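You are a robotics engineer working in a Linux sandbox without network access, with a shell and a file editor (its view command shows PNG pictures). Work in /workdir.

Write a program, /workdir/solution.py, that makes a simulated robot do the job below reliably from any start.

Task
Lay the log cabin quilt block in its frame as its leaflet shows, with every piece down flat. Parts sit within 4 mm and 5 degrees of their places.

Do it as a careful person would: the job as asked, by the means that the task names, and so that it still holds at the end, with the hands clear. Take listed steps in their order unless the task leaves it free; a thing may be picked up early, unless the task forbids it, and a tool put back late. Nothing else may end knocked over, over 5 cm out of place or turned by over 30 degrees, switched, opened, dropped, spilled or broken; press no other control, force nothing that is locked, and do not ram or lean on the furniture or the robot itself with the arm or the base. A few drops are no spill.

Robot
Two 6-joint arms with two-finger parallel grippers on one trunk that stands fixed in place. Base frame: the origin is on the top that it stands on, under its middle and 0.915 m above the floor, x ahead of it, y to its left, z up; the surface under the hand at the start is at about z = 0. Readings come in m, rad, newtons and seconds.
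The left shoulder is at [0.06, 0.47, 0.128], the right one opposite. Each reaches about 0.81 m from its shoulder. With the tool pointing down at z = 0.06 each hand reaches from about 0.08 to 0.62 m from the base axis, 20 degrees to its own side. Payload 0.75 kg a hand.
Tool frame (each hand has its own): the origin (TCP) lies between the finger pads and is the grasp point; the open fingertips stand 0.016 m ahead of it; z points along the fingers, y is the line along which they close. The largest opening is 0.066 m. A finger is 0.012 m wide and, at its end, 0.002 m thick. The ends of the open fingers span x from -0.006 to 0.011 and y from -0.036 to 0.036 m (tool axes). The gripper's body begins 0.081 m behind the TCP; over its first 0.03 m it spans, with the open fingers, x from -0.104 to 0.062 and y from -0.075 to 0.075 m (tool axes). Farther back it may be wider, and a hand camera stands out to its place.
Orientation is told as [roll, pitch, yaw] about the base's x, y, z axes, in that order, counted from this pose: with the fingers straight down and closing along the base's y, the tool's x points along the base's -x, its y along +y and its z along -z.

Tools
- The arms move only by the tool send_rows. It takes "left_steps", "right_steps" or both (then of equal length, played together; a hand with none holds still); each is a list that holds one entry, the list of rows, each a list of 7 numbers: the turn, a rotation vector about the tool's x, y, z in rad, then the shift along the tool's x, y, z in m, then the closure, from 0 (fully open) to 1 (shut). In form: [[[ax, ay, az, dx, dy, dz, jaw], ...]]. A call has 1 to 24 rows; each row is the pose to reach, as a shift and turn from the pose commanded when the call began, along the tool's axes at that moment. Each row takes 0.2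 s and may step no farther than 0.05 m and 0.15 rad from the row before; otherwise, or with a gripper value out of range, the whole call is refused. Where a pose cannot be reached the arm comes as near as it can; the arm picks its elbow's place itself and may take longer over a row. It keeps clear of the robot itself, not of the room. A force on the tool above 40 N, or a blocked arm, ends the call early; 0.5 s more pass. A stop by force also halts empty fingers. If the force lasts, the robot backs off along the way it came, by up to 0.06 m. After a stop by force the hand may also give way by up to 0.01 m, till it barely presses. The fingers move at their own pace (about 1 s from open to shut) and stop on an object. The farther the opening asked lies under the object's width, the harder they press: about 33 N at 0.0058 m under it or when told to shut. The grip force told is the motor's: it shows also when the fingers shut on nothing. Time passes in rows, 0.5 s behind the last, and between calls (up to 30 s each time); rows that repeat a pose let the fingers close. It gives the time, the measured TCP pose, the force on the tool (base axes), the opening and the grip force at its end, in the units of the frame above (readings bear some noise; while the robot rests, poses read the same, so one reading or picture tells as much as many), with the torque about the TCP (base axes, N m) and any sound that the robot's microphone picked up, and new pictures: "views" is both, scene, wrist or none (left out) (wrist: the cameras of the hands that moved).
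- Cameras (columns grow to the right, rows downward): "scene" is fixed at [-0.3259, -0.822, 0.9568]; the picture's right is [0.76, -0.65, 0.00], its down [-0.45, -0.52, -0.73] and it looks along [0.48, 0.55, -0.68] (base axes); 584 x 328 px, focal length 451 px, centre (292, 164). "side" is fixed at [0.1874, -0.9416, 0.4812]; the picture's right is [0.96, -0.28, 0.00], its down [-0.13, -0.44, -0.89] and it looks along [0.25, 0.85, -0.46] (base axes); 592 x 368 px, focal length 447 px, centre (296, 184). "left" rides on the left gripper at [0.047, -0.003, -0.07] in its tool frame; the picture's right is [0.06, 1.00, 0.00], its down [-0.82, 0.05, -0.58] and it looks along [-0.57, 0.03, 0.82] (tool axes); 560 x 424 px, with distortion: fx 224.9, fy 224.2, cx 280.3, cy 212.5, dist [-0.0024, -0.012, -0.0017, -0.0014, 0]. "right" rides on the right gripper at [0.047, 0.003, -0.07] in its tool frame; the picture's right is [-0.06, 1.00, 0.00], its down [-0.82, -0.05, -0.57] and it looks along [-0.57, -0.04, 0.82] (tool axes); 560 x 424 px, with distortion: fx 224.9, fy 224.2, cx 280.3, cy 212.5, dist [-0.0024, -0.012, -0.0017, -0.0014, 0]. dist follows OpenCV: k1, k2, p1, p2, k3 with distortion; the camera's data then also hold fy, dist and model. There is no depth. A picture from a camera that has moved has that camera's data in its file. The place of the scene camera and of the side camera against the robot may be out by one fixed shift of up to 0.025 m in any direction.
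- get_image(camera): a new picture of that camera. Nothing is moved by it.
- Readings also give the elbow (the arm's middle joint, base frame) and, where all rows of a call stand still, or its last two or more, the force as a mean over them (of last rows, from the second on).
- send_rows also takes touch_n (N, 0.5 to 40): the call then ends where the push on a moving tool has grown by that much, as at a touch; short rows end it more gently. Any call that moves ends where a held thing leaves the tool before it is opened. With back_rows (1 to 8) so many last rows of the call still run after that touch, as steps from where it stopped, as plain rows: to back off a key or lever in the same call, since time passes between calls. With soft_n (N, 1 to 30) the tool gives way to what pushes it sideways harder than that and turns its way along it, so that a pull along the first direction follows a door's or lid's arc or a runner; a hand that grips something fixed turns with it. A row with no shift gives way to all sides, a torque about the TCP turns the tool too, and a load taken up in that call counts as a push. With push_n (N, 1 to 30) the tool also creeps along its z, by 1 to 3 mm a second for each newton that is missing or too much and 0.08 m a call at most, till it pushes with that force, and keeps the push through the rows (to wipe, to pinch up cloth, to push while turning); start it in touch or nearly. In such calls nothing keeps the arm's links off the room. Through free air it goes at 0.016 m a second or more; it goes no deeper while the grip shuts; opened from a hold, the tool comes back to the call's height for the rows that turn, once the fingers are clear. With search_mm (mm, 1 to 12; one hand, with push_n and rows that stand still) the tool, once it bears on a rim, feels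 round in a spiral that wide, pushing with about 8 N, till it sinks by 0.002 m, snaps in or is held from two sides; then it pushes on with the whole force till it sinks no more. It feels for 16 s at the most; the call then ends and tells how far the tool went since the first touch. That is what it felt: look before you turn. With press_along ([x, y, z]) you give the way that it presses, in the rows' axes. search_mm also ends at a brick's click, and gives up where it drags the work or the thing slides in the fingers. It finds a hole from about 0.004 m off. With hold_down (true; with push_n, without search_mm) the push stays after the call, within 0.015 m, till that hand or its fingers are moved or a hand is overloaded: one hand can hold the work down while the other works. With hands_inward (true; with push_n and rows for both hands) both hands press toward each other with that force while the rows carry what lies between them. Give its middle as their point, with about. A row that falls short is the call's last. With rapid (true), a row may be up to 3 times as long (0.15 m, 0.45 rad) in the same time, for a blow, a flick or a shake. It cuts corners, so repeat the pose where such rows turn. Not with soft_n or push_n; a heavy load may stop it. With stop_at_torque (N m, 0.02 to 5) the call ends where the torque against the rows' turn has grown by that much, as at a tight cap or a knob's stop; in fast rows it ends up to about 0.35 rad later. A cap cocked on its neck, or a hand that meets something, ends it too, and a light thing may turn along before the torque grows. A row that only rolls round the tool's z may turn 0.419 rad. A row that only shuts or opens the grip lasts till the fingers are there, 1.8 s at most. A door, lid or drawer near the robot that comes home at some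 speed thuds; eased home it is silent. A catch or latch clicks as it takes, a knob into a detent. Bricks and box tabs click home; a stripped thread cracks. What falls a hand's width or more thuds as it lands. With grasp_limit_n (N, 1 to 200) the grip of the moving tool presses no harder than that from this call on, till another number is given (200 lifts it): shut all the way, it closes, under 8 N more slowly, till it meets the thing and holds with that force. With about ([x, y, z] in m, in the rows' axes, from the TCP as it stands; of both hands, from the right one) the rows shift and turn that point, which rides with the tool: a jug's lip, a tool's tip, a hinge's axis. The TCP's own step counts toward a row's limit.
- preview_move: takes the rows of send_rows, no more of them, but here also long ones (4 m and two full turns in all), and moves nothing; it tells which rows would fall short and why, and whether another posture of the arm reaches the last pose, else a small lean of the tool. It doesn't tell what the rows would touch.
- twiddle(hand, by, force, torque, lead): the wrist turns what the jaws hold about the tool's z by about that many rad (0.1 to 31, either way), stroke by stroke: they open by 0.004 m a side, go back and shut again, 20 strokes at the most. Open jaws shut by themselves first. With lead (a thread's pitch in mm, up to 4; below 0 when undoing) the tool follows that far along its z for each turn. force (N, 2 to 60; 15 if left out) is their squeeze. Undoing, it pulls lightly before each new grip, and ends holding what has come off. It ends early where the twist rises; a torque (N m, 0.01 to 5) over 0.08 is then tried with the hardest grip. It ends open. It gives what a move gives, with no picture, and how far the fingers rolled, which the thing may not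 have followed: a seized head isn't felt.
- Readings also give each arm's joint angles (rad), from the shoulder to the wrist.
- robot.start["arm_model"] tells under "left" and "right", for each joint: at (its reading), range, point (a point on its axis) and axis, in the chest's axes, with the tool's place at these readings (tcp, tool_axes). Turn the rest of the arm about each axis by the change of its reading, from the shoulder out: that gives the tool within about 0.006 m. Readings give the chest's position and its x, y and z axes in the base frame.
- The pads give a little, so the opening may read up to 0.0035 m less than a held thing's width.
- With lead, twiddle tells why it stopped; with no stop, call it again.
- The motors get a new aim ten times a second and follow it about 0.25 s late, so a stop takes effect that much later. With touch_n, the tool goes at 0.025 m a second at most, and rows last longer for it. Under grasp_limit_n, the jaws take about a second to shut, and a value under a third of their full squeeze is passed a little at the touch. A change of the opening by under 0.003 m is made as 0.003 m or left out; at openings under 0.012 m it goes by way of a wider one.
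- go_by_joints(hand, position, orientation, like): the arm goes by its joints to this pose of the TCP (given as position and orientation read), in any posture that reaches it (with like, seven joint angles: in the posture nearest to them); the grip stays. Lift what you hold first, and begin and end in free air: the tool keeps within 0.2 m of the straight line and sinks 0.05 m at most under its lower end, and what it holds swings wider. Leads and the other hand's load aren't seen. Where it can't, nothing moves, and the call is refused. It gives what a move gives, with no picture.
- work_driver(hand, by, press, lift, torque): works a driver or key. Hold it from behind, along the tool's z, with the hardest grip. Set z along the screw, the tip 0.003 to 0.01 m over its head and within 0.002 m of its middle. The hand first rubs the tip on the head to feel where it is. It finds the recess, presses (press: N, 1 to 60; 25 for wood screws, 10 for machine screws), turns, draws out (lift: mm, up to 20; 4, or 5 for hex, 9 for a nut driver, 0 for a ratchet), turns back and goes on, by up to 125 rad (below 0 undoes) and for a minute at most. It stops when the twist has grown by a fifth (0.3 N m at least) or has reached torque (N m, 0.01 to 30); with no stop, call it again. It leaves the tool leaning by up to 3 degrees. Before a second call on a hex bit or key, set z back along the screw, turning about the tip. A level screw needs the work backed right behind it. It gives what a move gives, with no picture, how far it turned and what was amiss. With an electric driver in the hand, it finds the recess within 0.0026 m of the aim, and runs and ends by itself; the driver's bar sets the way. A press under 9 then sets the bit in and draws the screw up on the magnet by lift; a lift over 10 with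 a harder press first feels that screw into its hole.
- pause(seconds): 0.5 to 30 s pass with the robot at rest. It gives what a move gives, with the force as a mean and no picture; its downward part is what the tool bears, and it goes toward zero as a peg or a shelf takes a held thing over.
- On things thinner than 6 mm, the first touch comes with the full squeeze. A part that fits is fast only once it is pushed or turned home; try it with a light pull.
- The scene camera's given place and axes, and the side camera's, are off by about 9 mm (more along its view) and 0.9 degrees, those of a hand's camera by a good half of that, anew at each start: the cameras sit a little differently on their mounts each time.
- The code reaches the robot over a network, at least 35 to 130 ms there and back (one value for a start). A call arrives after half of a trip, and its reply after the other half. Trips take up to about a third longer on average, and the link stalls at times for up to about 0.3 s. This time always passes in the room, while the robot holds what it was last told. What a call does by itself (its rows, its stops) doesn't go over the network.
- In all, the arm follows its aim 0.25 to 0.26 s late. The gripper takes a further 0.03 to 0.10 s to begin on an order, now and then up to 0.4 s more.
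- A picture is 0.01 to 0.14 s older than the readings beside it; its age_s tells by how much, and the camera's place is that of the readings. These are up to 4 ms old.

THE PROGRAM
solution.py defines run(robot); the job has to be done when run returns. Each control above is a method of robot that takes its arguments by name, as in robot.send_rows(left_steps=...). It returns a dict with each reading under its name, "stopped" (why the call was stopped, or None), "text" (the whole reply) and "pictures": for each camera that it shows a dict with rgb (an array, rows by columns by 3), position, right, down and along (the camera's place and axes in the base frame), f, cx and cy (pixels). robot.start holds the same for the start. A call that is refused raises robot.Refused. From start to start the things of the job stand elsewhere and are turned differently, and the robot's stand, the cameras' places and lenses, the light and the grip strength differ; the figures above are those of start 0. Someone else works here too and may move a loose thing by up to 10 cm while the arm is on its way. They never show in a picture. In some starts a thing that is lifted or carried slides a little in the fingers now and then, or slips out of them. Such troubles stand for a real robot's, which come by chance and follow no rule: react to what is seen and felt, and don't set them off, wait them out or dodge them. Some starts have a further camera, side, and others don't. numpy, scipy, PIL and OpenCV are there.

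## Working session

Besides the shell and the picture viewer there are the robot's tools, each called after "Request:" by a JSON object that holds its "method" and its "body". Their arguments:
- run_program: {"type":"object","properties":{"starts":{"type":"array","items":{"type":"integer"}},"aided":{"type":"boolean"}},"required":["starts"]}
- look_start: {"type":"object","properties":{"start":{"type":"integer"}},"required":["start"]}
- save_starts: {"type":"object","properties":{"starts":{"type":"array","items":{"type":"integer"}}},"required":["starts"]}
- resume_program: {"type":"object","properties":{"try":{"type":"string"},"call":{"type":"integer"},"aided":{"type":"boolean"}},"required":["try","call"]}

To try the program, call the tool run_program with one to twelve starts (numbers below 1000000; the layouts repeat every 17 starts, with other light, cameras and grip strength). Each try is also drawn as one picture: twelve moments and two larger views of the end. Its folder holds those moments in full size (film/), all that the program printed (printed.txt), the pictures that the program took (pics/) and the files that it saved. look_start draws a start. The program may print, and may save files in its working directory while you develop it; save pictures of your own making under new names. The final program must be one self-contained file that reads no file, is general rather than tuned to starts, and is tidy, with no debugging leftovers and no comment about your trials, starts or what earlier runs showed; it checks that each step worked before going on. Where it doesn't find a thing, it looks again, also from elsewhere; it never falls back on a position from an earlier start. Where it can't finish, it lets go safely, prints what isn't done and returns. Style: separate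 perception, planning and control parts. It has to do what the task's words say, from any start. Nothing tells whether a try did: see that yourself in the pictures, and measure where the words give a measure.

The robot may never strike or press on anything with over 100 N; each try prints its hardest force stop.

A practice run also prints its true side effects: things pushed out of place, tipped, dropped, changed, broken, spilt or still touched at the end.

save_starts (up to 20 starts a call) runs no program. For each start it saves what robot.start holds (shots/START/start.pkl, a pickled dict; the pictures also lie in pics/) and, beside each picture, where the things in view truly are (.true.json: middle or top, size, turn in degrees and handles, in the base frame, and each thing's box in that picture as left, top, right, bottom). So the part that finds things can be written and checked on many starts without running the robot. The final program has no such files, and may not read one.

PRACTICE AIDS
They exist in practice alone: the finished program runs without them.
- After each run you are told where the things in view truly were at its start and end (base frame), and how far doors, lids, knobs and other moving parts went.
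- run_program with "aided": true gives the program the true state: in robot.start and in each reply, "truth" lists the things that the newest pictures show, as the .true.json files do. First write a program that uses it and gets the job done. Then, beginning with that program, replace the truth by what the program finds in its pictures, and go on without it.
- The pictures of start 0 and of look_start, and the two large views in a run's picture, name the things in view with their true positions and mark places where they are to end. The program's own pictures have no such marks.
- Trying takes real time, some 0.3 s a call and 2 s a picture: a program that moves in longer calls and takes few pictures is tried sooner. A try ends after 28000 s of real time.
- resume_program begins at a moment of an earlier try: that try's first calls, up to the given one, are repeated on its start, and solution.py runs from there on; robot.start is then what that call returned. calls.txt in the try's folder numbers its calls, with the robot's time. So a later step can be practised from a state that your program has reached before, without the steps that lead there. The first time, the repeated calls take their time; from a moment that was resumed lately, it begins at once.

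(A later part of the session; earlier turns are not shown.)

```bash
cd /workdir && wc -l src/*.py && cat dev/build.sh && diff -rq src dev/src_041; cat src/1_base.py
```

```text
   339 src/1_base.py
   563 src/2_perception.py
   347 src/3_scene.py
   129 src/4_control.py
   652 src/5_planning.py
  2030 total
#!/bin/sh
cd /workdir && cat src/[0-9]_*.py > solution.py
[ "$1" = final ] || cat dev/hooks.py >> solution.py
[ -f dev/extra.py ] && [ "$1" != final ] && cat dev/extra.py >> solution.py
python3 -m py_compile solution.py && rm -rf __pycache__ && wc -l solution.py
"""Lay the log cabin quilt block in its frame.

The file has five parts: geometry, models (of the block and of the arms), perception, control and
planning.  Lengths are in metres, angles in radians, poses are 4 x 4 matrices in the base frame.
"""
from collections import namedtuple
from functools import partial
from itertools import product
from operator import itemgetter

import cv2
import numpy as np
from numpy.linalg import inv, norm
from scipy.ndimage import gaussian_filter1d
from scipy.spatial.transform import Rotation

MM = 1e-3
DEG = np.pi / 180


# ======================================================================================
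# Geometry
# ======================================================================================

def pose(position=(0, 0, 0), rotation=None):
    result = np.eye(4)
    result[:3, 3] = position
    if rotation is not None:
        result[:3, :3] = rotation
    return result


def turn(vector):
    return Rotation.from_rotvec(vector).as_matrix()


def turn_of(rotation):
    return Rotation.from_matrix(rotation[:3, :3]).as_rotvec()


def shift(x=0.0, y=0.0, z=0.0):
    return pose((x, y, z))


def spin(x=0.0, y=0.0, z=0.0):
    return pose(rotation=turn((x, y, z)))


def twist(step):
    return pose(step[:3], turn(step[3:]))


def level(position, yaw):
    return pose(position, turn((0, 0, yaw)))


def yaw_of(placement):
    return np.arctan2(placement[1, 0], placement[0, 0])


def tilt_of(placement):
    return np.arccos(np.clip(placement[2, 2], -1, 1))


def apply(placement, points):
    return np.asarray(points) @ placement[:3, :3].T + placement[:3, 3]


def difference(goal, now):
    """Shift and turn, in base axes, that lead from one pose to the other."""
    return np.r_[goal[:3, 3] - now[:3, 3], turn_of(goal[:3, :3] @ now[:3, :3].T)]


def displaced(placement, step):
    """The pose shifted, and turned about its own origin, in base axes."""
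    return pose(placement[:3, 3] + step[:3], turn(step[3:]) @ placement[:3, :3])


def carried(motions, origin, other):
    """What small shifts and turns (the columns) about one pose's origin are for another pose."""
    return np.r_[motions[:3] + np.cross(motions[3:].T, other[:3, 3] - origin[:3, 3]).T, motions[3:]]


def spread(across, up, tilt, yaw, along=None):
    """Six standard deviations of a pose, from millimetres and degrees."""
    return np.array([(across if along is None else along) * MM, across * MM, up * MM,
                     tilt * DEG, tilt * DEG, yaw * DEG])


def wrap(angle, period=2 * np.pi):
    return (angle + period / 2) % period - period / 2


def unit(vectors):
    return vectors / np.maximum(norm(vectors, axis=-1, keepdims=True), 1e-12)


def ramp(value, zero, one):
    return np.clip((value - zero) / (one - zero), 0, 1)


FINGERS_DOWN = pose(rotation=np.diag([-1.0, 1.0, -1.0]))


def read_tool(reply, side):
    rotation = Rotation.from_euler('xyz', reply[side + '_orientation']).as_matrix()
    return pose(reply[side + '_position'], rotation) @ FINGERS_DOWN


# ======================================================================================
# Models
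# ======================================================================================

class Mishap(Exception):
    """A step did not go as planned; it can be tried again."""


class OutOfReach(Mishap):
    """The arm does not get to a pose."""


CELL = 25 * MM              # the pattern's grid
SEAM = 0.5 * MM             # a piece is this much smaller than its cells
FLOOR = 16 * MM             # height of the frame's floor
RIM_TOP = 23 * MM
RIM_SHOULDER = 21.5 * MM    # where the outline of the rounded rim shows
OPENING = 100.5 * MM        # half the width inside the rim
OUTSIDE = 118.25 * MM       # half the width of the frame
TRAY_FLOOR, TRAY_LIP = 5 * MM, 14 * MM
WORK_DEPTH = (0.08, 0.47)   # nearer stands the robot; what stands farther ahead is no part of the job
WORK_WIDTH = 0.63           # nor is what stands farther to either side

# The leaflet's view from above, in the order of its steps.  x and y are ranges of cells,
# x away from the robot and y to its left.
Entry = namedtuple('Entry', 'name colour x y height')
PATTERN = (
    Entry('long blue log', 'blue', (-4, 4), (3, 4), 15 * MM),
    Entry('short blue log', 'blue', (-4, -3), (-4, 3), 15 * MM),
    Entry('long pink log', 'pink', (-3, 4), (-4, -3), 15 * MM),
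    Entry('short pink log', 'pink', (3, 4), (-3, 3), 15 * MM),
    Entry('long purple log', 'purple', (-3, 3), (2, 3), 23 * MM),
    Entry('short purple log', 'purple', (-3, -2), (-3, 2), 23 * MM),
    Entry('long yellow log', 'yellow', (-2, 3), (-3, -2), 23 * MM),
    Entry('short yellow log', 'yellow', (2, 3), (-2, 2), 23 * MM),
    Entry('long green log', 'green', (-2, 2), (1, 2), 31 * MM),
    Entry('short green log', 'green', (-2, -1), (-2, 1), 31 * MM),
    Entry('long cream log', 'cream', (-1, 2), (-2, -1), 31 * MM),
    Entry('short cream log', 'cream', (1, 2), (-1, 1), 31 * MM),
    Entry('red hearth square', 'red', (-1, 1), (-1, 1), 39 * MM),
)

# The ways in which a piece can rest: which of its length, width and height run along its x, y and z.
FLAT, ON_SIDE, ON_END = (0, 1, 2), (0, 2, 1), (2, 1, 0)

Box = namedtuple('Box', 'centre half material')


class Body:
    """A rigid thing, made of boxes.  Its pose is None while it is not known."""

    UNKNOWNS = 6
    pose = None

    @property
    def estimate(self):
        return self.pose

    def adjust(self, estimate, step):
        self.pose = displaced(estimate, step)


class Frame(Body):
    """A wooden slab with four rim bars.  Its origin is on the table, under its middle."""

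    name = 'frame'
    on_frame = True

    def __init__(self):
        self.boxes = [Box(np.array([0, 0, FLOOR / 2]), np.array([OUTSIDE, OUTSIDE, FLOOR / 2]), 'wood')]
        width = 8.75 * MM
        middle = OUTSIDE - width
        for quarter in range(4):
            rotation = turn((0, 0, quarter * np.pi / 2))
            self.boxes.append(Box(rotation @ (middle, width, (FLOOR + RIM_SHOULDER) / 2),
                                  abs(rotation @ (width, middle, (RIM_SHOULDER - FLOOR) / 2)), 'rim'))


class Piece(Body):
    """A log or the hearth.  Its origin is its middle, x runs along it and z is up as it lies."""

    def __init__(self, entry):
        self.name, self.colour = entry.name, entry.colour
        cells = np.array([np.ptp(entry.x), np.ptp(entry.y)])
        self.shape = np.array([cells.max() * CELL - SEAM, cells.min() * CELL - SEAM, entry.height])
        self.place = level((np.mean(entry.x) * CELL, np.mean(entry.y) * CELL, FLOOR + entry.height / 2),
                           0.0 if cells[0] >= cells[1] else np.pi / 2)
        self.posture = FLAT
        self.on_frame = False       # it rests on the frame and moves with it
        self.laid = False
        self.footing = None         # the place on its tray where it lay at first
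        self.trace = None           # where it was before it got lost
        self.print = None           # what the face that is up looks like
        self.top = None             # and the face that belongs up
        self.tumbles = 0            # how often it may have rolled since that face was last seen
        self.snags = 0              # how often in a row the fingers did not get it where it lies
        self.retaken = False        # it once did not show in the fingers as expected

    @property
    def size(self):
        return self.shape.take(self.posture)

    @property
    def boxes(self):
        return [Box(np.zeros(3), self.size / 2, self.colour)]

    @property
    def period(self):
        """The turn about z that leaves it as it was."""
        return np.pi / 2 if self.size[0] == self.size[1] else np.pi

    @property
    def overturned(self):
        """The face opposite its top will do if it is too flat to tip, or after a whole round of turning."""
        return self.posture != FLAT or (0 < self.tumbles < 5 and self.shape[1] < 1.5 * self.shape[2])

    def lose(self):
        self.trace, self.pose, self.on_frame = self.pose, None, False
        self.tumbles += self.top is not None

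    def name_faces(self):
        """Makes the long face that is most nearly up its z."""
        if self.posture == FLAT:
            quarters = max(range(4), key=lambda count: (self.pose @ spin(x=count * np.pi / 2))[2, 2])
            self.pose, self.posture = self.pose @ spin(x=quarters * np.pi / 2), (FLAT, ON_SIDE)[quarters % 2]

    def points(self, along=2, across=2):
        """A lattice of points through it, in its own axes; by default its corners."""
        counts = np.array([along, across, across])
        return (np.indices(counts).reshape(3, -1).T / (counts - 1) - 0.5) * self.size

    def freedom(self, along, across, up, tilt):
        """A spread, from how many millimetres the middle may shift and the ends may rise."""
        half = self.size[0] / 2
        return np.array([along, across, up, tilt / max(half, 0.05), tilt / half, across / half]) * MM


class Chain:
    """The kinematics of one arm, from the robot's own model."""

    JOINTS = [0, 1, 3, 4, 5, 6]
    STRAIGHTEST_ELBOW = 0.5

    def __init__(self, start, side):
        model, chest = start['arm_model'][side], np.asarray(start['chest position'])
        self.side = side
        self.rest = np.array(model['at'])[self.JOINTS]
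        self.points = np.array(model['point'])[self.JOINTS] + chest
        self.axes = unit(np.array(model['axis'])[self.JOINTS])
        self.tool = pose(model['tcp'] + chest, Rotation.from_matrix(np.transpose(model['tool_axes'])).as_matrix())
        self.shoulder = self.points[1]
        self.wrist = apply(inv(self.tool), self.points[4])
        stretched = self.rest.copy()
        stretched[2] = self.STRAIGHTEST_ELBOW
        self.span = norm(apply(self.forward(stretched)[0], self.wrist) - self.shoulder)

    def forward(self, angles):
        """The tool's pose and its Jacobian."""
        motion, points, axes = np.eye(4), [], []
        for point, axis, rotation in zip(self.points, self.axes, turn(self.axes * (angles - self.rest)[:, None])):
            points.append(apply(motion, point))
            axes.append(motion[:3, :3] @ axis)
            motion = motion @ pose(point - rotation @ point, rotation)
        tool = motion @ self.tool
        return tool, np.hstack([np.cross(axes, tool[:3, 3] - points), axes]).T

    def inverse(self, goal, angles):
        for _ in range(30):
            tool, jacobian = self.forward(angles)
            error = difference(goal, tool)
            if abs(error).max() < 1e-6:
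                return angles
            step = np.linalg.solve(jacobian.T @ jacobian + 1e-6 * np.eye(6), jacobian.T @ error)
            angles = angles + step / max(1, abs(step).max() / 0.2)
        raise OutOfReach('a pose is out of reach')

    def angles_in(self, reply):
        """The joint angles that give the pose read, which is finer than the angles read."""
        angles = np.array(reply[self.side + '_joint angles'])[self.JOINTS]
        nearly_straight = angles[2] < self.STRAIGHTEST_ELBOW - 0.1      # then the pose hardly tells them
        return angles if nearly_straight else self.inverse(read_tool(reply, self.side), angles)

    def reaches(self, tool):
        return norm(apply(tool, self.wrist) - self.shoulder) <= self.span

    def drawn_in(self, tool):
        """The pose, moved level toward the shoulder if it is beyond reach."""
        out = apply(tool, self.wrist) - self.shoulder
        excess = norm(out[:2]) - np.sqrt(max(self.span ** 2 - out[2] ** 2, 0.01))
        return shift(*-unit(out[:2]) * max(excess, 0)) @ tool


class Calibration:
    """Where the middle between an arm's fingers truly is, for the angles that its motors read.

    The unknowns are the errors of the arm's foot, of its joints' zeros and of the hand, and a
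    remainder that holds only nearby.
    """

    UNKNOWNS = 24
    FOOT, ZEROS, HAND, REMAINDER = (slice(first, first + 6) for first in range(0, UNKNOWNS, 6))
    SPREAD = np.r_[spread(3, 5, 0.4, 0), np.array([0.6, 0.6, 0.6, 2.6, 1.7, 2.6]) * DEG,
                   spread(0.5, 2, 0.25, 0), spread(0.4, 0.4, 0.12, 0.1)]
    PADS = shift(x=3.5 * MM)        # their middle lies off the axis of the last joint

    def __init__(self, chain):
        self.chain, self.estimate = chain, np.zeros(self.UNKNOWNS)

    def adjust(self, estimate, step):
        self.estimate = estimate + step

    def _ends(self, estimate):
        foot = pose(self.chain.shoulder) @ twist(estimate[self.FOOT]) @ pose(-self.chain.shoulder)
        return foot, self.PADS @ twist(estimate[self.HAND]) @ twist(estimate[self.REMAINDER])

    def _tool(self, angles, estimate):
        foot, hand = self._ends(estimate)
        return foot @ self.chain.forward(angles + estimate[self.ZEROS])[0] @ hand

    def tool(self, angles):
        return self._tool(angles, self.estimate)

    def angles_for(self, tool, near):
        (foot, hand), zeros = self._ends(self.estimate), self.estimate[self.ZEROS]
        return self.chain.inverse(inv(foot) @ tool @ inv(hand), near + zeros) - zeros

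    def jacobian(self, angles):
        tool = self.tool(angles)
        return np.transpose([difference(self._tool(angles, self.estimate + step), tool) / 1e-5
                             for step in 1e-5 * np.eye(self.UNKNOWNS)])
```

```bash
cd /workdir && cat src/2_perception.py
```

```text
# ======================================================================================
# Perception
# ======================================================================================

# Per material its shades, lit, shaded or overexposed: hue and its tolerance in degrees, then the
# ranges of saturation and of brightness, where the table's white has brightness 1.
SHADES = {
    'blue': [(222, 12, 0.25, 1.0, 0.12, 2.0)],
    'purple': [(266, 14, 0.20, 1.0, 0.12, 2.0), (290, 28, 0.25, 1.0, 0.08, 0.45)],
    'green': [(125, 22, 0.18, 1.0, 0.12, 2.0)],
    'red': [(358, 7, 0.42, 1.0, 0.15, 2.0), (357, 7, 0.33, 1.0, 0.90, 2.0)],
    'yellow': [(55, 8, 0.22, 1.0, 0.70, 2.0), (43, 7, 0.50, 1.0, 0.30, 2.0), (60, 8, 0.10, 1.0, 1.0, 2.0)],
    'pink': [(322, 27, 0.05, 0.35, 0.85, 2.0), (346, 16, 0.20, 0.48, 0.30, 1.0)],
    'cream': [(0, 360, 0.0, 0.05, 1.02, 2.0), (52, 30, 0.025, 0.12, 0.85, 2.0), (46, 16, 0.08, 0.32, 0.50, 0.92)],
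    'rim': [(0, 24, 0.06, 0.42, 0.15, 0.78)],
    'wood': [(40, 12, 0.12, 0.55, 0.65, 2.0)],
}
MATERIALS = list(SHADES)
PALE = ('pink', 'cream')    # these lose their hue where the picture is overexposed

# The outline of the finger on the tool's +y side as its camera sees it, y counted from the pad:
# along the inner back edge to the tip, then up the outer front edge and out along its carriage.
FINGERTIP = 16 * MM
FINGER_OUTLINE = np.array([(-21.6, 4.7, -30), (-4.75, 0, 16), (4.75, 0, 16), (4.75, 3.1, 16),
                           (10.4, 15.1, -12), (13.0, 20.5, -24), (14.5, 70, -24)]) * MM

PROFILE_STEP = 0.5          # pixels between the samples across an edge


def table_white(rgb):
    """The colour of the table: the median of the bright pixels that have hardly any hue but the camera's
    cast, without the warmer ones, which show the frame's wood."""
    pixels = rgb[::3, ::3].reshape(-1, 3).astype(np.float32)
    pixels, white = pixels[pixels.max(1) < 253], np.ones(3)
    warmth = (pixels[:, 0] + 1) / (pixels[:, 2] + 1)
    for saturation in (0.35, 0.14, 0.1):
        balanced = pixels / white
        pale = np.ptp(balanced, axis=1) < saturation * balanced.max(1)
        pale &= balanced[:, 2] > 0.8 * np.percentile(balanced[pale, 2], 90)
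        pale &= warmth < 1.1 * np.percentile(warmth[pale], 25)
        white = np.median(pixels[pale], axis=0)
    return white


def finger_outlines(opening):
    outline = FINGER_OUTLINE + (0, opening / 2, 0)
    return outline, outline * (1, -1, 1)


def blank(mask, corners, margin):
    """Sets the mask to 0 in a polygon and in a margin around it."""
    polygon = np.int32(corners.round())
    cv2.fillPoly(mask, [polygon], 0)
    cv2.polylines(mask, [polygon], True, 0, 2 * margin + 1)


class Picture:
    """A hand camera's picture, freed of lens distortion, with the pose that it was taken from."""

    def __init__(self, data, white, calibration, angles, mount):
        self.calibration, self.angles, self.mount = calibration, angles, mount
        self.place()
        self.focal = np.array([data['f'], data.get('fy', data['f'])])
        self.centre = np.array([data['cx'], data['cy']])
        lens = np.array([[self.focal[0], 0, self.centre[0]], [0, self.focal[1], self.centre[1]], [0, 0, 1]])
        self.extent = np.array(data['rgb'].shape[1::-1])
        maps = cv2.initUndistortRectifyMap(lens, np.asarray(data.get('dist', np.zeros(5)), float), None, lens,
                                           tuple(map(int, self.extent)), cv2.CV_32FC1)
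        self.rgb = cv2.remap(data['rgb'].astype(np.float32), *maps, cv2.INTER_CUBIC,
                             borderMode=cv2.BORDER_REPLICATE)
        self.clear = np.zeros(self.rgb.shape[:2], np.float32)       # 1 where the room can be seen
        self.clear[3:-3, 3:-3] = 1
        smooth = np.maximum(cv2.GaussianBlur(self.rgb, (0, 0), 0.8), 1)
        exposure = np.clip(table_white(data['rgb']).mean() / white.mean(), 0.85, 1.15)
        balanced = smooth / white
        balanced += ramp(smooth, 248, 253) * (balanced.max(2, keepdims=True) - balanced)    # a full channel leads
        self._hsv = cv2.cvtColor(np.float32(balanced / exposure), cv2.COLOR_RGB2HSV)
        self._glare = ramp(smooth.max(2), 248, 253) * ramp(smooth.min(2), 215, 230)
        self.tinted = ramp(self._hsv[..., 1], 0.1, 0.16)            # neither table nor tray is
        self.lightness = np.clip(self._hsv[..., 2], 0.7, 1.15) - 1  # beyond the table's
        self._likeness = {}

    def place(self):
        """Brings the poses up to date with the arm's calibration."""
        self.tool = self.calibration.tool(self.angles)
        self.camera = self.tool @ self.mount

    def hide_fingers(self, opening):
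        for outline in finger_outlines(opening):
            corners = self.pixels(apply(inv(self.mount), outline))
            back = corners[1] + 1000 * unit(corners[0] - corners[1])
            out = corners[-2] + 1000 * unit(corners[-1] - corners[-2])
            blank(self.clear, np.vstack([back, corners[1:-1], out]), 4)

    def hide_piece(self, piece):
        blank(self.clear, self.outline(piece), 3)

    def outline(self, piece):
        return cv2.convexHull(np.float32(self.project(apply(piece.pose, piece.points())).clip(-9999, 9999)))

    def pixels(self, in_camera):
        return in_camera[..., :2] / np.maximum(in_camera[..., 2:], 1e-3) * self.focal + self.centre

    def project(self, points):
        return self.pixels(apply(inv(self.camera), points))

    def rays(self, pixels):
        flat = (pixels - self.centre) / self.focal
        return np.concatenate([flat, np.ones_like(flat[..., :1])], -1) @ self.camera[:3, :3].T

    def likeness(self, material):
        """Per pixel, from 0 to 1, how well its colour suits the material."""
        if material not in self._likeness:
            hue, saturation, value = cv2.split(self._hsv)
            shades = [ramp(abs(wrap(hue - middle, 360)), 1.5 * tolerance, 0.8 * tolerance)
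                      * ramp(saturation, 0.7 * pale - 1e-3, 1.2 * pale) * ramp(saturation, 1.25 * strong, 0.9 * strong)
                      * ramp(value, dark - 0.07, dark + 0.05) * ramp(value, bright + 0.08, bright - 0.04)
                      for middle, tolerance, pale, strong, dark, bright in SHADES[material]]
            self._likeness[material] = np.float32(np.max(shades + [0.8 * self._glare * (material in PALE)], axis=0))
        return self._likeness[material]


def sample(image, pixels):
    """Values of the image at an array of pixels; 0 outside it."""
    if not pixels.size:
        return np.zeros(pixels.shape[:-1] + image.shape[2:], np.float32)
    grid = np.clip(pixels, -9, 9999).astype(np.float32).reshape(len(pixels), -1, 2)
    return cv2.remap(image, grid, None, cv2.INTER_LINEAR).reshape(pixels.shape[:-1] + image.shape[2:])


def face_label(body_index, material, axis, sign):
    return (body_index * len(MATERIALS) + MATERIALS.index(material)) * 6 + 2 * axis + (sign > 0)


def faces_seen(picture, bodies, pixels):
    """The label of the modelled face that each pixel shows, -1 for none."""
    rays = picture.rays(pixels).reshape(-1, 3)
    labels, nearest = np.full(len(rays), -1), np.full(len(rays), np.inf)
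    for index, body in enumerate(bodies):
        origin = apply(inv(body.pose), picture.camera[:3, 3])
        slope = 1 / ((rays @ body.pose[:3, :3]).T + 1e-12)
        for box in body.boxes:
            middle, reach = (box.centre - origin)[:, None] * slope, box.half[:, None] * abs(slope)
            entries = middle - reach
            enter = entries.max(0)
            hit = np.flatnonzero((enter < (middle + reach).min(0)) & (enter > 0) & (enter < nearest))
            axis = entries[:, hit].argmax(0)
            labels[hit] = face_label(index, box.material, axis, -slope[axis, hit])
            nearest[hit] = enter[hit]
    return labels.reshape(pixels.shape[:-1])


def box_edges(box):
    """Per edge its middle, its half as a vector, and its two faces as (axis, sign), the top first."""
    for along, first, second in ((0, 2, 1), (1, 2, 0), (2, 0, 1)):
        for one in (1, -1):
            for other in (1, -1):
                middle = np.zeros(3)
                middle[[first, second]] = one * box.half[first], other * box.half[second]
                yield box.centre + middle, np.eye(3)[along] * box.half[along], ((first, one), (second, other))


class Edges:
    """Points on the model edges that the picture should show, and the search across them."""

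    SPACING = 3 * MM

    def __init__(self, picture, bodies, measured):
        self.picture, self.bodies = picture, bodies
        rows = []
        for index, body in enumerate(bodies):
            if body in measured:
                rows += self._facing_edges(index, body, len(rows))
        table = np.vstack(rows) if rows else np.zeros((0, 15))
        in_camera = apply(inv(picture.camera), table[:, :3])
        table = table[(in_camera[:, 2] > 0.02) & (sample(picture.clear, picture.pixels(in_camera)) > 0.99)]
        pixel = picture.project(table[:, :3])
        along = picture.project(table[:, :3] + table[:, 3:6]) - pixel
        normal = unit(along[:, ::-1] * (1, -1))
        inward = picture.project(table[:, :3] + table[:, 6:9]) - pixel
        normal *= np.where((normal * inward).sum(1) > 0, -1, 1)[:, None]
        around = faces_seen(picture, bodies, pixel[:, None] + normal[:, None] * np.c_[[-3, -0.6, 0.6, 3]])
        looks = np.where(around < 0, -1, around % (6 * len(MATERIALS)))     # faces that look alike show no edge
        materials = np.where(around < 0, -1, looks // 6)
        rounded = (materials[:, 1:3] == MATERIALS.index('rim')).all(1)      # nor do the faces of the rim
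        seen = (around[:, 1] == table[:, 9]) & (looks[:, 1] != looks[:, 2]) & ~rounded
        table, around = table[seen], around[seen]
        self.point, self.pixel, self.normal = table[:, :3], pixel[seen], normal[seen]
        self.owner, self.edge, self.of_top, self.end, self.crease = table[:, 10:15].astype(int).T
        self.length = np.minimum(norm(along[seen], axis=1), 8)
        self.edge_length = np.bincount(self.edge, self.length)[self.edge]
        self.alone = (around[:, 0] == around[:, 1]) & (around[:, 2] == around[:, 3])
        self.inside, self.outside = materials[seen, 1], materials[seen, 3]
        self.merges = (self.inside == self.outside) & (around[:, 3] // (6 * len(MATERIALS)) != self.owner)

    def _facing_edges(self, index, body, number):
        eye, rotation, rows = apply(inv(body.pose), self.picture.camera[:3, 3]), body.pose[:3, :3], []
        for box in body.boxes:
            for middle, half, faces in box_edges(box):
                facing = [face for face in faces if (eye - middle)[face[0]] * face[1] > 0]
                in_shadow = box.material == 'wood' and faces[0] == (2, -1)
                if not facing or in_shadow or norm(half) < 4 * MM:
                    continue
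                face = facing[0]
                other = faces[1] if face == faces[0] else faces[0]
                count = max(3, int(2 * norm(half) / self.SPACING))
                points = middle + np.outer((np.arange(count) + 1) * 2 / (count + 1) - 1, half)
                facts = np.r_[rotation @ half * 2 / (count + 1), -other[1] * MM * rotation[:, other[0]],
                              face_label(index, box.material, *face), index, number + len(rows),
                              faces[0] == (2, 1), faces[1][1] * (faces[1][0] == 0), len(facing) == 2]
                rows.append(np.c_[apply(body.pose, points), np.tile(facts, (count, 1))])
        return rows

    def _across(self, image, reach):
        steps = np.arange(-reach, reach + 0.01, PROFILE_STEP)
        line = self.pixel[:, None] + self.normal[:, None] * steps[:, None]
        along = self.normal[:, None, ::-1] * (1, -1)
        return np.mean([sample(image, line + along * offset) for offset in (-1.5, 0, 1.5)], axis=0)

    def _slopes(self, reach):
        """The change of colour over two pixels at each step across the edges."""
        colours = self._across(self.picture.rgb, reach + 1)
        clear = self._across(self.picture.clear, reach + 1) > 0.99
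        return (colours[:, 4:] - colours[:, :-4]) * (clear[:, 4:] & clear[:, :-4])[..., None]

    def evidence(self, reach):
        """How well each step across each edge suits that edge, by contrast and by colour."""
        slopes = self._slopes(reach)
        strength = norm(slopes, axis=2)
        score = 0.5 * strength / (strength + 20)
        darkening = -slopes.mean(2)
        score += 0.4 * (self.crease & self.of_top)[:, None] * darkening / (abs(darkening) + 15)
        boundary = self.inside != self.outside
        for material in np.unique(np.r_[self.inside, self.outside]):
            if material >= 0:
                likeness = self._across(self.picture.likeness(MATERIALS[material]), reach + 2)
                fall = likeness[:, :-8] - likeness[:, 8:]
                sense = 0.6 * (self.inside == material) - 0.3 * (self.outside == material)
                score += (boundary * sense)[:, None] * fall
        clear = self._across(self.picture.clear, reach) > 0.99
        return np.where(clear, score, 0.15)

    def offsets(self, reach):
        """Where, in pixels, the picture's edge lies across each point, and how strong it is."""
        strength = norm(self._slopes(reach + 1), axis=2)
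        steps = np.arange(-reach, reach + 0.01, PROFILE_STEP)
        inner = strength[:, 2:-2]
        peaks = (inner >= strength[:, 1:-3]) & (inner >= strength[:, 3:-1])
        best = (peaks * inner / (1 + (steps / reach) ** 2)).argmax(1)
        rows = np.arange(len(best))
        before, peak, after = (strength[rows, best + 2 + step] for step in (-2, 0, 2))
        fraction = np.clip((after - before) / (2 * np.maximum(2 * peak - before - after, 1e-3)), -0.5, 0.5)
        return steps[best] + fraction, peak * peaks[rows, best]

    def jacobian(self, measured):
        """Pixels across each edge per shift and turn of the tool, then of each measured body."""
        camera = self.picture.camera
        seen = apply(inv(camera), self.point)
        scaled = self.normal * self.picture.focal / seen[:, 2:]
        push = np.c_[scaled, -(scaled * seen[:, :2]).sum(1) / seen[:, 2]] @ camera[:3, :3].T

        def about(placement):
            return np.c_[push, np.cross(self.point - placement[:3, 3], push)]

        return np.hstack([-about(self.picture.tool)] +
                         [about(body.pose) * (self.owner == self.bodies.index(body))[:, None] for body in measured])


def best_step(evidence, weights, jacobian, offset):
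    """The step, in spreads, that brings the most evidence onto the edges: a cross-entropy search.
    offset is how many spreads the pose already lies from the expected one."""
    random = np.random.default_rng(0)
    middle = evidence.shape[1] // 2
    rows = np.arange(len(evidence)) * evidence.shape[1]
    mean, covariance = np.zeros(len(offset)), np.eye(len(offset)) * 1.5
    best = mean
< truncated lines 279-298 >
...gth > 60 and self.edges > share and self.colour > share - 0.15
                and sum(end > 0.35 for end in self.ends) >= ends and min(self.ends, default=1) > 0.12)


class Belief:
    """The covariance of the errors of some things' estimates, as a Kalman filter keeps it."""

    def __init__(self, things):
        ends = np.cumsum([thing.UNKNOWNS for thing in things])
        self.slots = {thing: slice(end - thing.UNKNOWNS, end) for thing, end in zip(things, ends)}
        self.covariance = np.zeros((ends[-1], ends[-1]))

    def fade(self, thing, kept):
        """Keeps only this share of each of the thing's errors."""
        shares = np.ones(len(self.covariance))
        shares[self.slots[thing]] = kept
        self.covariance *= np.outer(shares, shares)

    def loosen(self, effects):
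        """Adds independent errors; effects tells per thing how each of them moves its unknowns."""
        root = np.zeros((len(self.covariance), next(iter(effects.values())).shape[1]))
        for thing, effect in effects.items():
            root[self.slots[thing]] = effect
        self.covariance += root @ root.T

    def unsettle(self, body, own, riders=()):
        """The body may have moved by a spread in its own axes, and the riders along with it."""
        motions = np.kron(np.eye(2), body.pose[:3, :3]) * own
        self.loosen({each: carried(motions, body.pose, each.pose) for each in (body, *riders)})

    def put(self, body, placement, own, witness=None):
        """Starts the body anew at a pose.  If a picture or an arm is the witness of that pose, the
        body shares the errors of its calibration, except where the spread is zero."""
        body.pose = placement
        self.fade(body, 0)
        if witness:
            shared = carried(witness.calibration.jacobian(witness.angles), witness.tool, placement)
            transfer = np.eye(len(self.covariance))
            transfer[self.slots[body], self.slots[witness.calibration]] = shared * np.c_[own > 0]
            self.covariance = transfer @ self.covariance @ transfer.T
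        self.unsettle(body, own)
        return self


class Fit:
    """Changes the estimates, as far as the belief allows, until the edges of the measured bodies
    lie on the picture's.  Its own unknowns are independent and counted in standard deviations."""

    FAINTEST_EDGE = 9

    def __init__(self, belief, picture, bodies, measured):
        self.belief, self.picture, self.bodies, self.measured = belief, picture, list(bodies), measured
        effect = np.zeros((1 + len(measured), 6, len(belief.covariance)))
        if picture.calibration in belief.slots:
            effect[0, :, belief.slots[picture.calibration]] = picture.calibration.jacobian(picture.angles)
        for rows, body in zip(effect[1:], measured):
            rows[:, belief.slots[body]] = np.eye(6)
        effect = np.vstack(effect)
        variances, axes = np.linalg.eigh(effect @ belief.covariance @ effect.T)
        deviations, axes = np.sqrt(variances[variances > 1e-12]), axes[:, variances > 1e-12]
        self.root, self.gain = axes * deviations, belief.covariance @ effect.T @ axes / deviations
        self.first = {thing: thing.estimate for thing in belief.slots if thing.estimate is not None}
        self.moved, self.information = np.zeros(len(deviations)), np.eye(len(deviations))

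    def _move(self, step):
        self.moved = self.moved + step
        changes = self.gain @ self.moved
        for thing, estimate in self.first.items():
            thing.adjust(estimate, changes[self.belief.slots[thing]])
        self.picture.place()

    def conclude(self, confirmed):
        """Adds what the picture told to the belief if it is confirmed, and else takes it all back."""
        if confirmed:
            self.belief.covariance -= self.gain @ (np.eye(len(self.moved)) - inv(self.information)) @ self.gain.T
        else:
            self._move(-self.moved)
        return confirmed

    def search(self, *bodies):
        """Coarse alignment of bodies that move as one, as far across the picture as they may be off."""
        for share, farthest in ((1, 35), (0.4, 12)):
            edges = Edges(self.picture, self.bodies, bodies)
            if len(edges.point) < 8:
                break
            some = slice(None, None, 1 + len(edges.point) // 400)
            jacobian = edges.jacobian(self.measured)[some] @ self.root
            reach = int(min(farthest, share * (4 * np.percentile(norm(jacobian, axis=1), 90) + 3)))
            if reach > 4:
                weights = (edges.length / np.sqrt(edges.edge_length + 10))[some]
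                ways = np.linalg.svd(jacobian * np.sqrt(weights)[:, None], full_matrices=False)[2][:6]
                self._move(best_step(edges.evidence(reach)[some], weights, jacobian @ ways.T, ways @ self.moved) @ ways)
        return self

    def refine(self):
        """Fine alignment of all together, by robust least squares."""
        for reach in (3, 2, 1.5):
            edges = Edges(self.picture, self.bodies, self.measured)
            if not len(edges.point):
                break
            offsets, strength = edges.offsets(reach)
            jacobian = edges.jacobian(self.measured)
            shared = 0.12 ** 2 + (0.12 * MM * norm(jacobian[:, :3], axis=1)) ** 2     # by a whole edge
            trust = edges.length / (5 * 0.4 ** 2 + edges.edge_length * shared)
            trust *= ramp(strength, self.FAINTEST_EDGE - 3, 25) * np.where(edges.alone, 1, 0.1)
            jacobian, step = jacobian @ self.root, np.zeros(len(self.moved))
            for scale in np.array([1, 0.6, 0.4, 0.3]) * reach:
                weights = trust / (1 + ((offsets - jacobian @ step) / scale) ** 2) ** 2
                self.information = jacobian.T @ (jacobian * weights[:, None]) + np.eye(len(step))
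                step = np.linalg.solve(self.information, jacobian.T @ (weights * offsets) - self.moved)
            self._move(step)
        return self

    def support(self, *bodies):
        """How far the picture bears the bodies out: the length of their edges in view, the share
        of it that is found, that share at each end in view, and the share of the right colour."""
        edges = Edges(self.picture, self.bodies, bodies)
        if len(edges.point) < 8:
            return Support(0, 0, [], 0)
        offsets, strength = edges.offsets(2)
        scale = self.picture.focal[0] / apply(inv(self.picture.camera), edges.point)[:, 2]
        tolerance = np.where(edges.alone, np.clip(0.6 * MM * scale, 1, 2), 2.5)
        found = (abs(offsets) < tolerance) & (strength > self.FAINTEST_EDGE)
        weights = edges.length * np.where(edges.alone, 1, 0.3)
        across = edges.normal[:, None] * np.c_[[2.5, 4, 5.5]]
        inside, outside = edges.pixel[:, None] - across, edges.pixel[:, None] + across
        colour = np.zeros(len(found))
        for material in np.unique(edges.inside):
            mine = edges.inside == material
            colour[mine] = sample(self.picture.likeness(MATERIALS[material]), inside[mine]).max(1)
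        ends = {}
        for edge in np.unique(edges.edge[edges.end != 0]):
            mine = edges.edge == edge
            if mine.sum() >= 4:
                within, beyond = (np.median(sample(self.picture.rgb, side[mine]), axis=(0, 1))
                                  for side in (inside, outside))
                shown = max(found[mine].mean() * ramp(norm(within - beyond), 8, 18), 0.7 * edges.merges[mine].mean())
                end = edges.end[mine][0]
                ends[end] = max(ends.get(end, 0), colour[mine].mean() * max(shown, 0.25))
        return Support(edges.length.sum(), np.average(found, weights=weights), list(ends.values()),
                       np.average(colour, weights=weights))


class Print:
    """The dots on a piece's top, as one picture shows them.  In later pictures they tell how the
    piece lies, also where its ends merge with what is behind them."""

    STEP = 0.6 * MM
    MARGIN = 1.5 * MM
    BLUR = 2.5                              # pixels by which the surroundings shine into the top
    FARTHEST_SLIDE = np.array([40, 12])     # steps along and across
    FAIR_MATCH, GOOD_MATCH = 0.55, 0.8

    def __init__(self, picture, piece):
        self.size, self.period = piece.size, piece.period
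        self.freedom = piece.freedom(4, 2, 3, 6)
        self.freedom[3] = 1 * DEG
        self.points, self.strip = self._grid(0), self._grid(self.FARTHEST_SLIDE)
        self.shade, self.known = self._top(picture, piece.pose)

    def _grid(self, beyond):
        rows, columns = (self.size[:2] / 2 - self.MARGIN) // self.STEP + beyond
        x, y = np.mgrid[-rows:rows + 1, -columns:columns + 1] * self.STEP
        return np.dstack([x, y, np.full(x.shape, self.size[2] / 2)])

    @staticmethod
    def _flattened(picture, placement, points):
        """The green, in which all prints show, at points of the top's plane, and which of them are in view."""
        pixels = picture.project(apply(placement, points))
        shade = np.log(np.maximum(sample(picture.rgb, pixels)[..., 1], 0) + 20)
        return shade, np.float32(sample(picture.clear, pixels) > 0.99)

    def _top(self, picture, placement):
        """The same for the top itself, without its blurred border."""
        shade, clear = self._flattened(picture, placement, self.points)
        scales = norm(np.gradient(picture.project(apply(placement, self.points)), self.STEP, axis=(0, 1)), axis=3)
        border = (self.size[:2] / 2 - abs(self.points[..., :2])) * scales.transpose(1, 2, 0)
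        return shade, clear * (border.min(2) > self.BLUR)

    @staticmethod
    def _dots(shade, known, blur):
        """The shade without its grain and without the slow changes of the light."""
        fine, coarse = (cv2.GaussianBlur(shade * known, (0, 0), width)
                        / (cv2.GaussianBlur(known, (0, 0), width) + 1e-6) for width in (blur, 1.5 + blur))
        return (fine - coarse) * known

    def _slide(self, picture, placement):
        """The best match of the print, and its pose, among poses that differ by a slide."""
        shade, clear = self._flattened(picture, placement, self.strip)
        seen, dots = self._dots(shade, clear, 1.5), self._dots(self.shade, self.known, 1.5)
        seen, dots = (np.tanh(image / (2 * dots.std() + 1e-6)) for image in (seen, dots))
        overlap, energy = (cv2.matchTemplate(*pair, cv2.TM_CCORR) for pair in ((seen, dots), (seen ** 2, self.known)))
        matches = overlap / np.sqrt(np.maximum(energy, 0) * (dots ** 2).sum() + 1e-6)
        steps = np.unravel_index(matches.argmax(), matches.shape) - self.FARTHEST_SLIDE
        return matches.max(), placement @ shift(*steps * self.STEP)

    def _settle(self, picture, guess):
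        """The match and the pose after least squares on the shades."""
        own, moved = self.freedom, np.zeros(6)
        for blur in (3, 3, 2, 2, 1.2, 1.2, 1.2):
            placement = guess @ twist(moved * own)
            shade, clear = self._top(picture, placement)
            both = clear * self.known
            inner = cv2.erode(both, np.ones((3, 3))) > 0
            if inner.sum() < 0.4 * self.known.sum() + 1:
                return 0, guess
            seen, dots = (self._dots(image, both, blur) for image in (shade, self.shade))
            slope, points = np.dstack(np.gradient(seen, self.STEP))[inner], self.points[inner]
            seen, dots, rays = seen[inner], dots[inner], points - apply(inv(placement), picture.camera[:3, 3])
            push = np.c_[slope, -(slope * rays[:, :2]).sum(1) / rays[:, 2]]
            jacobian = np.c_[push, np.cross(points, push)] * own
            misses = dots * seen.std() / (dots.std() + 1e-9) - seen
            weights = 1 / (8 * np.pi * blur ** 2 * (misses.var() + 0.25 * misses ** 2) + 1e-12)
            moved += np.linalg.solve(jacobian.T @ (jacobian * weights[:, None]) + np.eye(6),
                                     jacobian.T @ (weights * misses) - moved)
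        return seen @ dots / (norm(seen) * norm(dots) + 1e-9), guess @ twist(moved * own)

    def locate(self, picture, guess):
        """The pose, at the guess or slid and tipped from it, at which the print shows; else None."""
        match, placement = self._settle(picture, guess)
        if match < self.GOOD_MATCH:
            tries = [self._slide(picture, guess @ shift(z=up * MM) @ spin(y=pitch * DEG, z=yaw * DEG))
                     for up in (-6, -3, 0, 3) for pitch in range(-24, 25, 3) for yaw in (-2, 0, 2)]
            other = self._settle(picture, max(tries, key=itemgetter(0))[1])
            if other[0] > match + 0.05:
                match, placement = other
        return placement if match >= self.FAIR_MATCH else None


def calibrate_mount(pictures, nominal):
    """The camera's true pose in the tool frame, from the outline of the fingers in pictures that
    are given as (picture, opening).  Returns it with the share of the outline that was found."""
    limits = spread(5, 5, 0.5, 0.5)
    views = []
    for picture, opening in pictures:
        points, tangents = [], []
        for outline, sense in zip(finger_outlines(opening), (1, -1)):
            for corner, count in ((0, 24), (1, 6), (3, 24)):
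                side = outline[corner + 1] - outline[corner]
                points.append(outline[corner] + np.outer((np.arange(count) + 1) / (count + 1), side))
                tangents.append(np.tile(unit(side) * sense * MM, (count, 1)))
        views.append((picture, picture.rgb.max(2), np.vstack(points), np.vstack(tangents)))

    def outline_in(picture, points, tangents, steps):
        mounts = nominal[:3, :3] @ Rotation.from_rotvec(steps[:, 3:] * limits[3:]).as_matrix()
        eyes = nominal[:3, 3] + steps[:, :3] * limits[:3]
        pixel, ahead = (picture.pixels((place - eyes[:, None]) @ mounts) for place in (points, points + tangents))
        return pixel, unit((ahead - pixel)[..., ::-1] * (1, -1))

    def contrast(steps, blur):
        shares = []
        for picture, brightness, points, tangents in views:
            smooth = cv2.GaussianBlur(brightness, (0, 0), blur)
            pixel, normal = outline_in(picture, points, tangents, steps)
            inside, outside = (sample(smooth, pixel + normal * sense * max(blur, 0.8)) for sense in (-1, 1))
            shares.append((outside - inside) / (abs(outside - inside) + 60))
        return np.hstack(shares)

    random = np.random.default_rng(0)
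    mean, covariance = np.zeros(6), np.eye(6) * 1.5
    for blur in (8, 6, 4, 3, 2, 1.5, 1, 0.7, 0.5, 0.5, 0.5, 0.5):
        steps = random.multivariate_normal(mean, covariance, 1000)
        elite = steps[np.argsort(0.5 * (steps ** 2).sum(1) - 300 * contrast(steps, blur).mean(1))[:60]]
        mean, covariance = elite.mean(0), 2 * np.cov(elite.T)
    mount = pose(nominal[:3, 3] + mean[:3] * limits[:3], nominal[:3, :3] @ turn(mean[3:] * limits[3:]))
    return mount, (contrast(mean[None], 0.5) > 0.2).mean()
```

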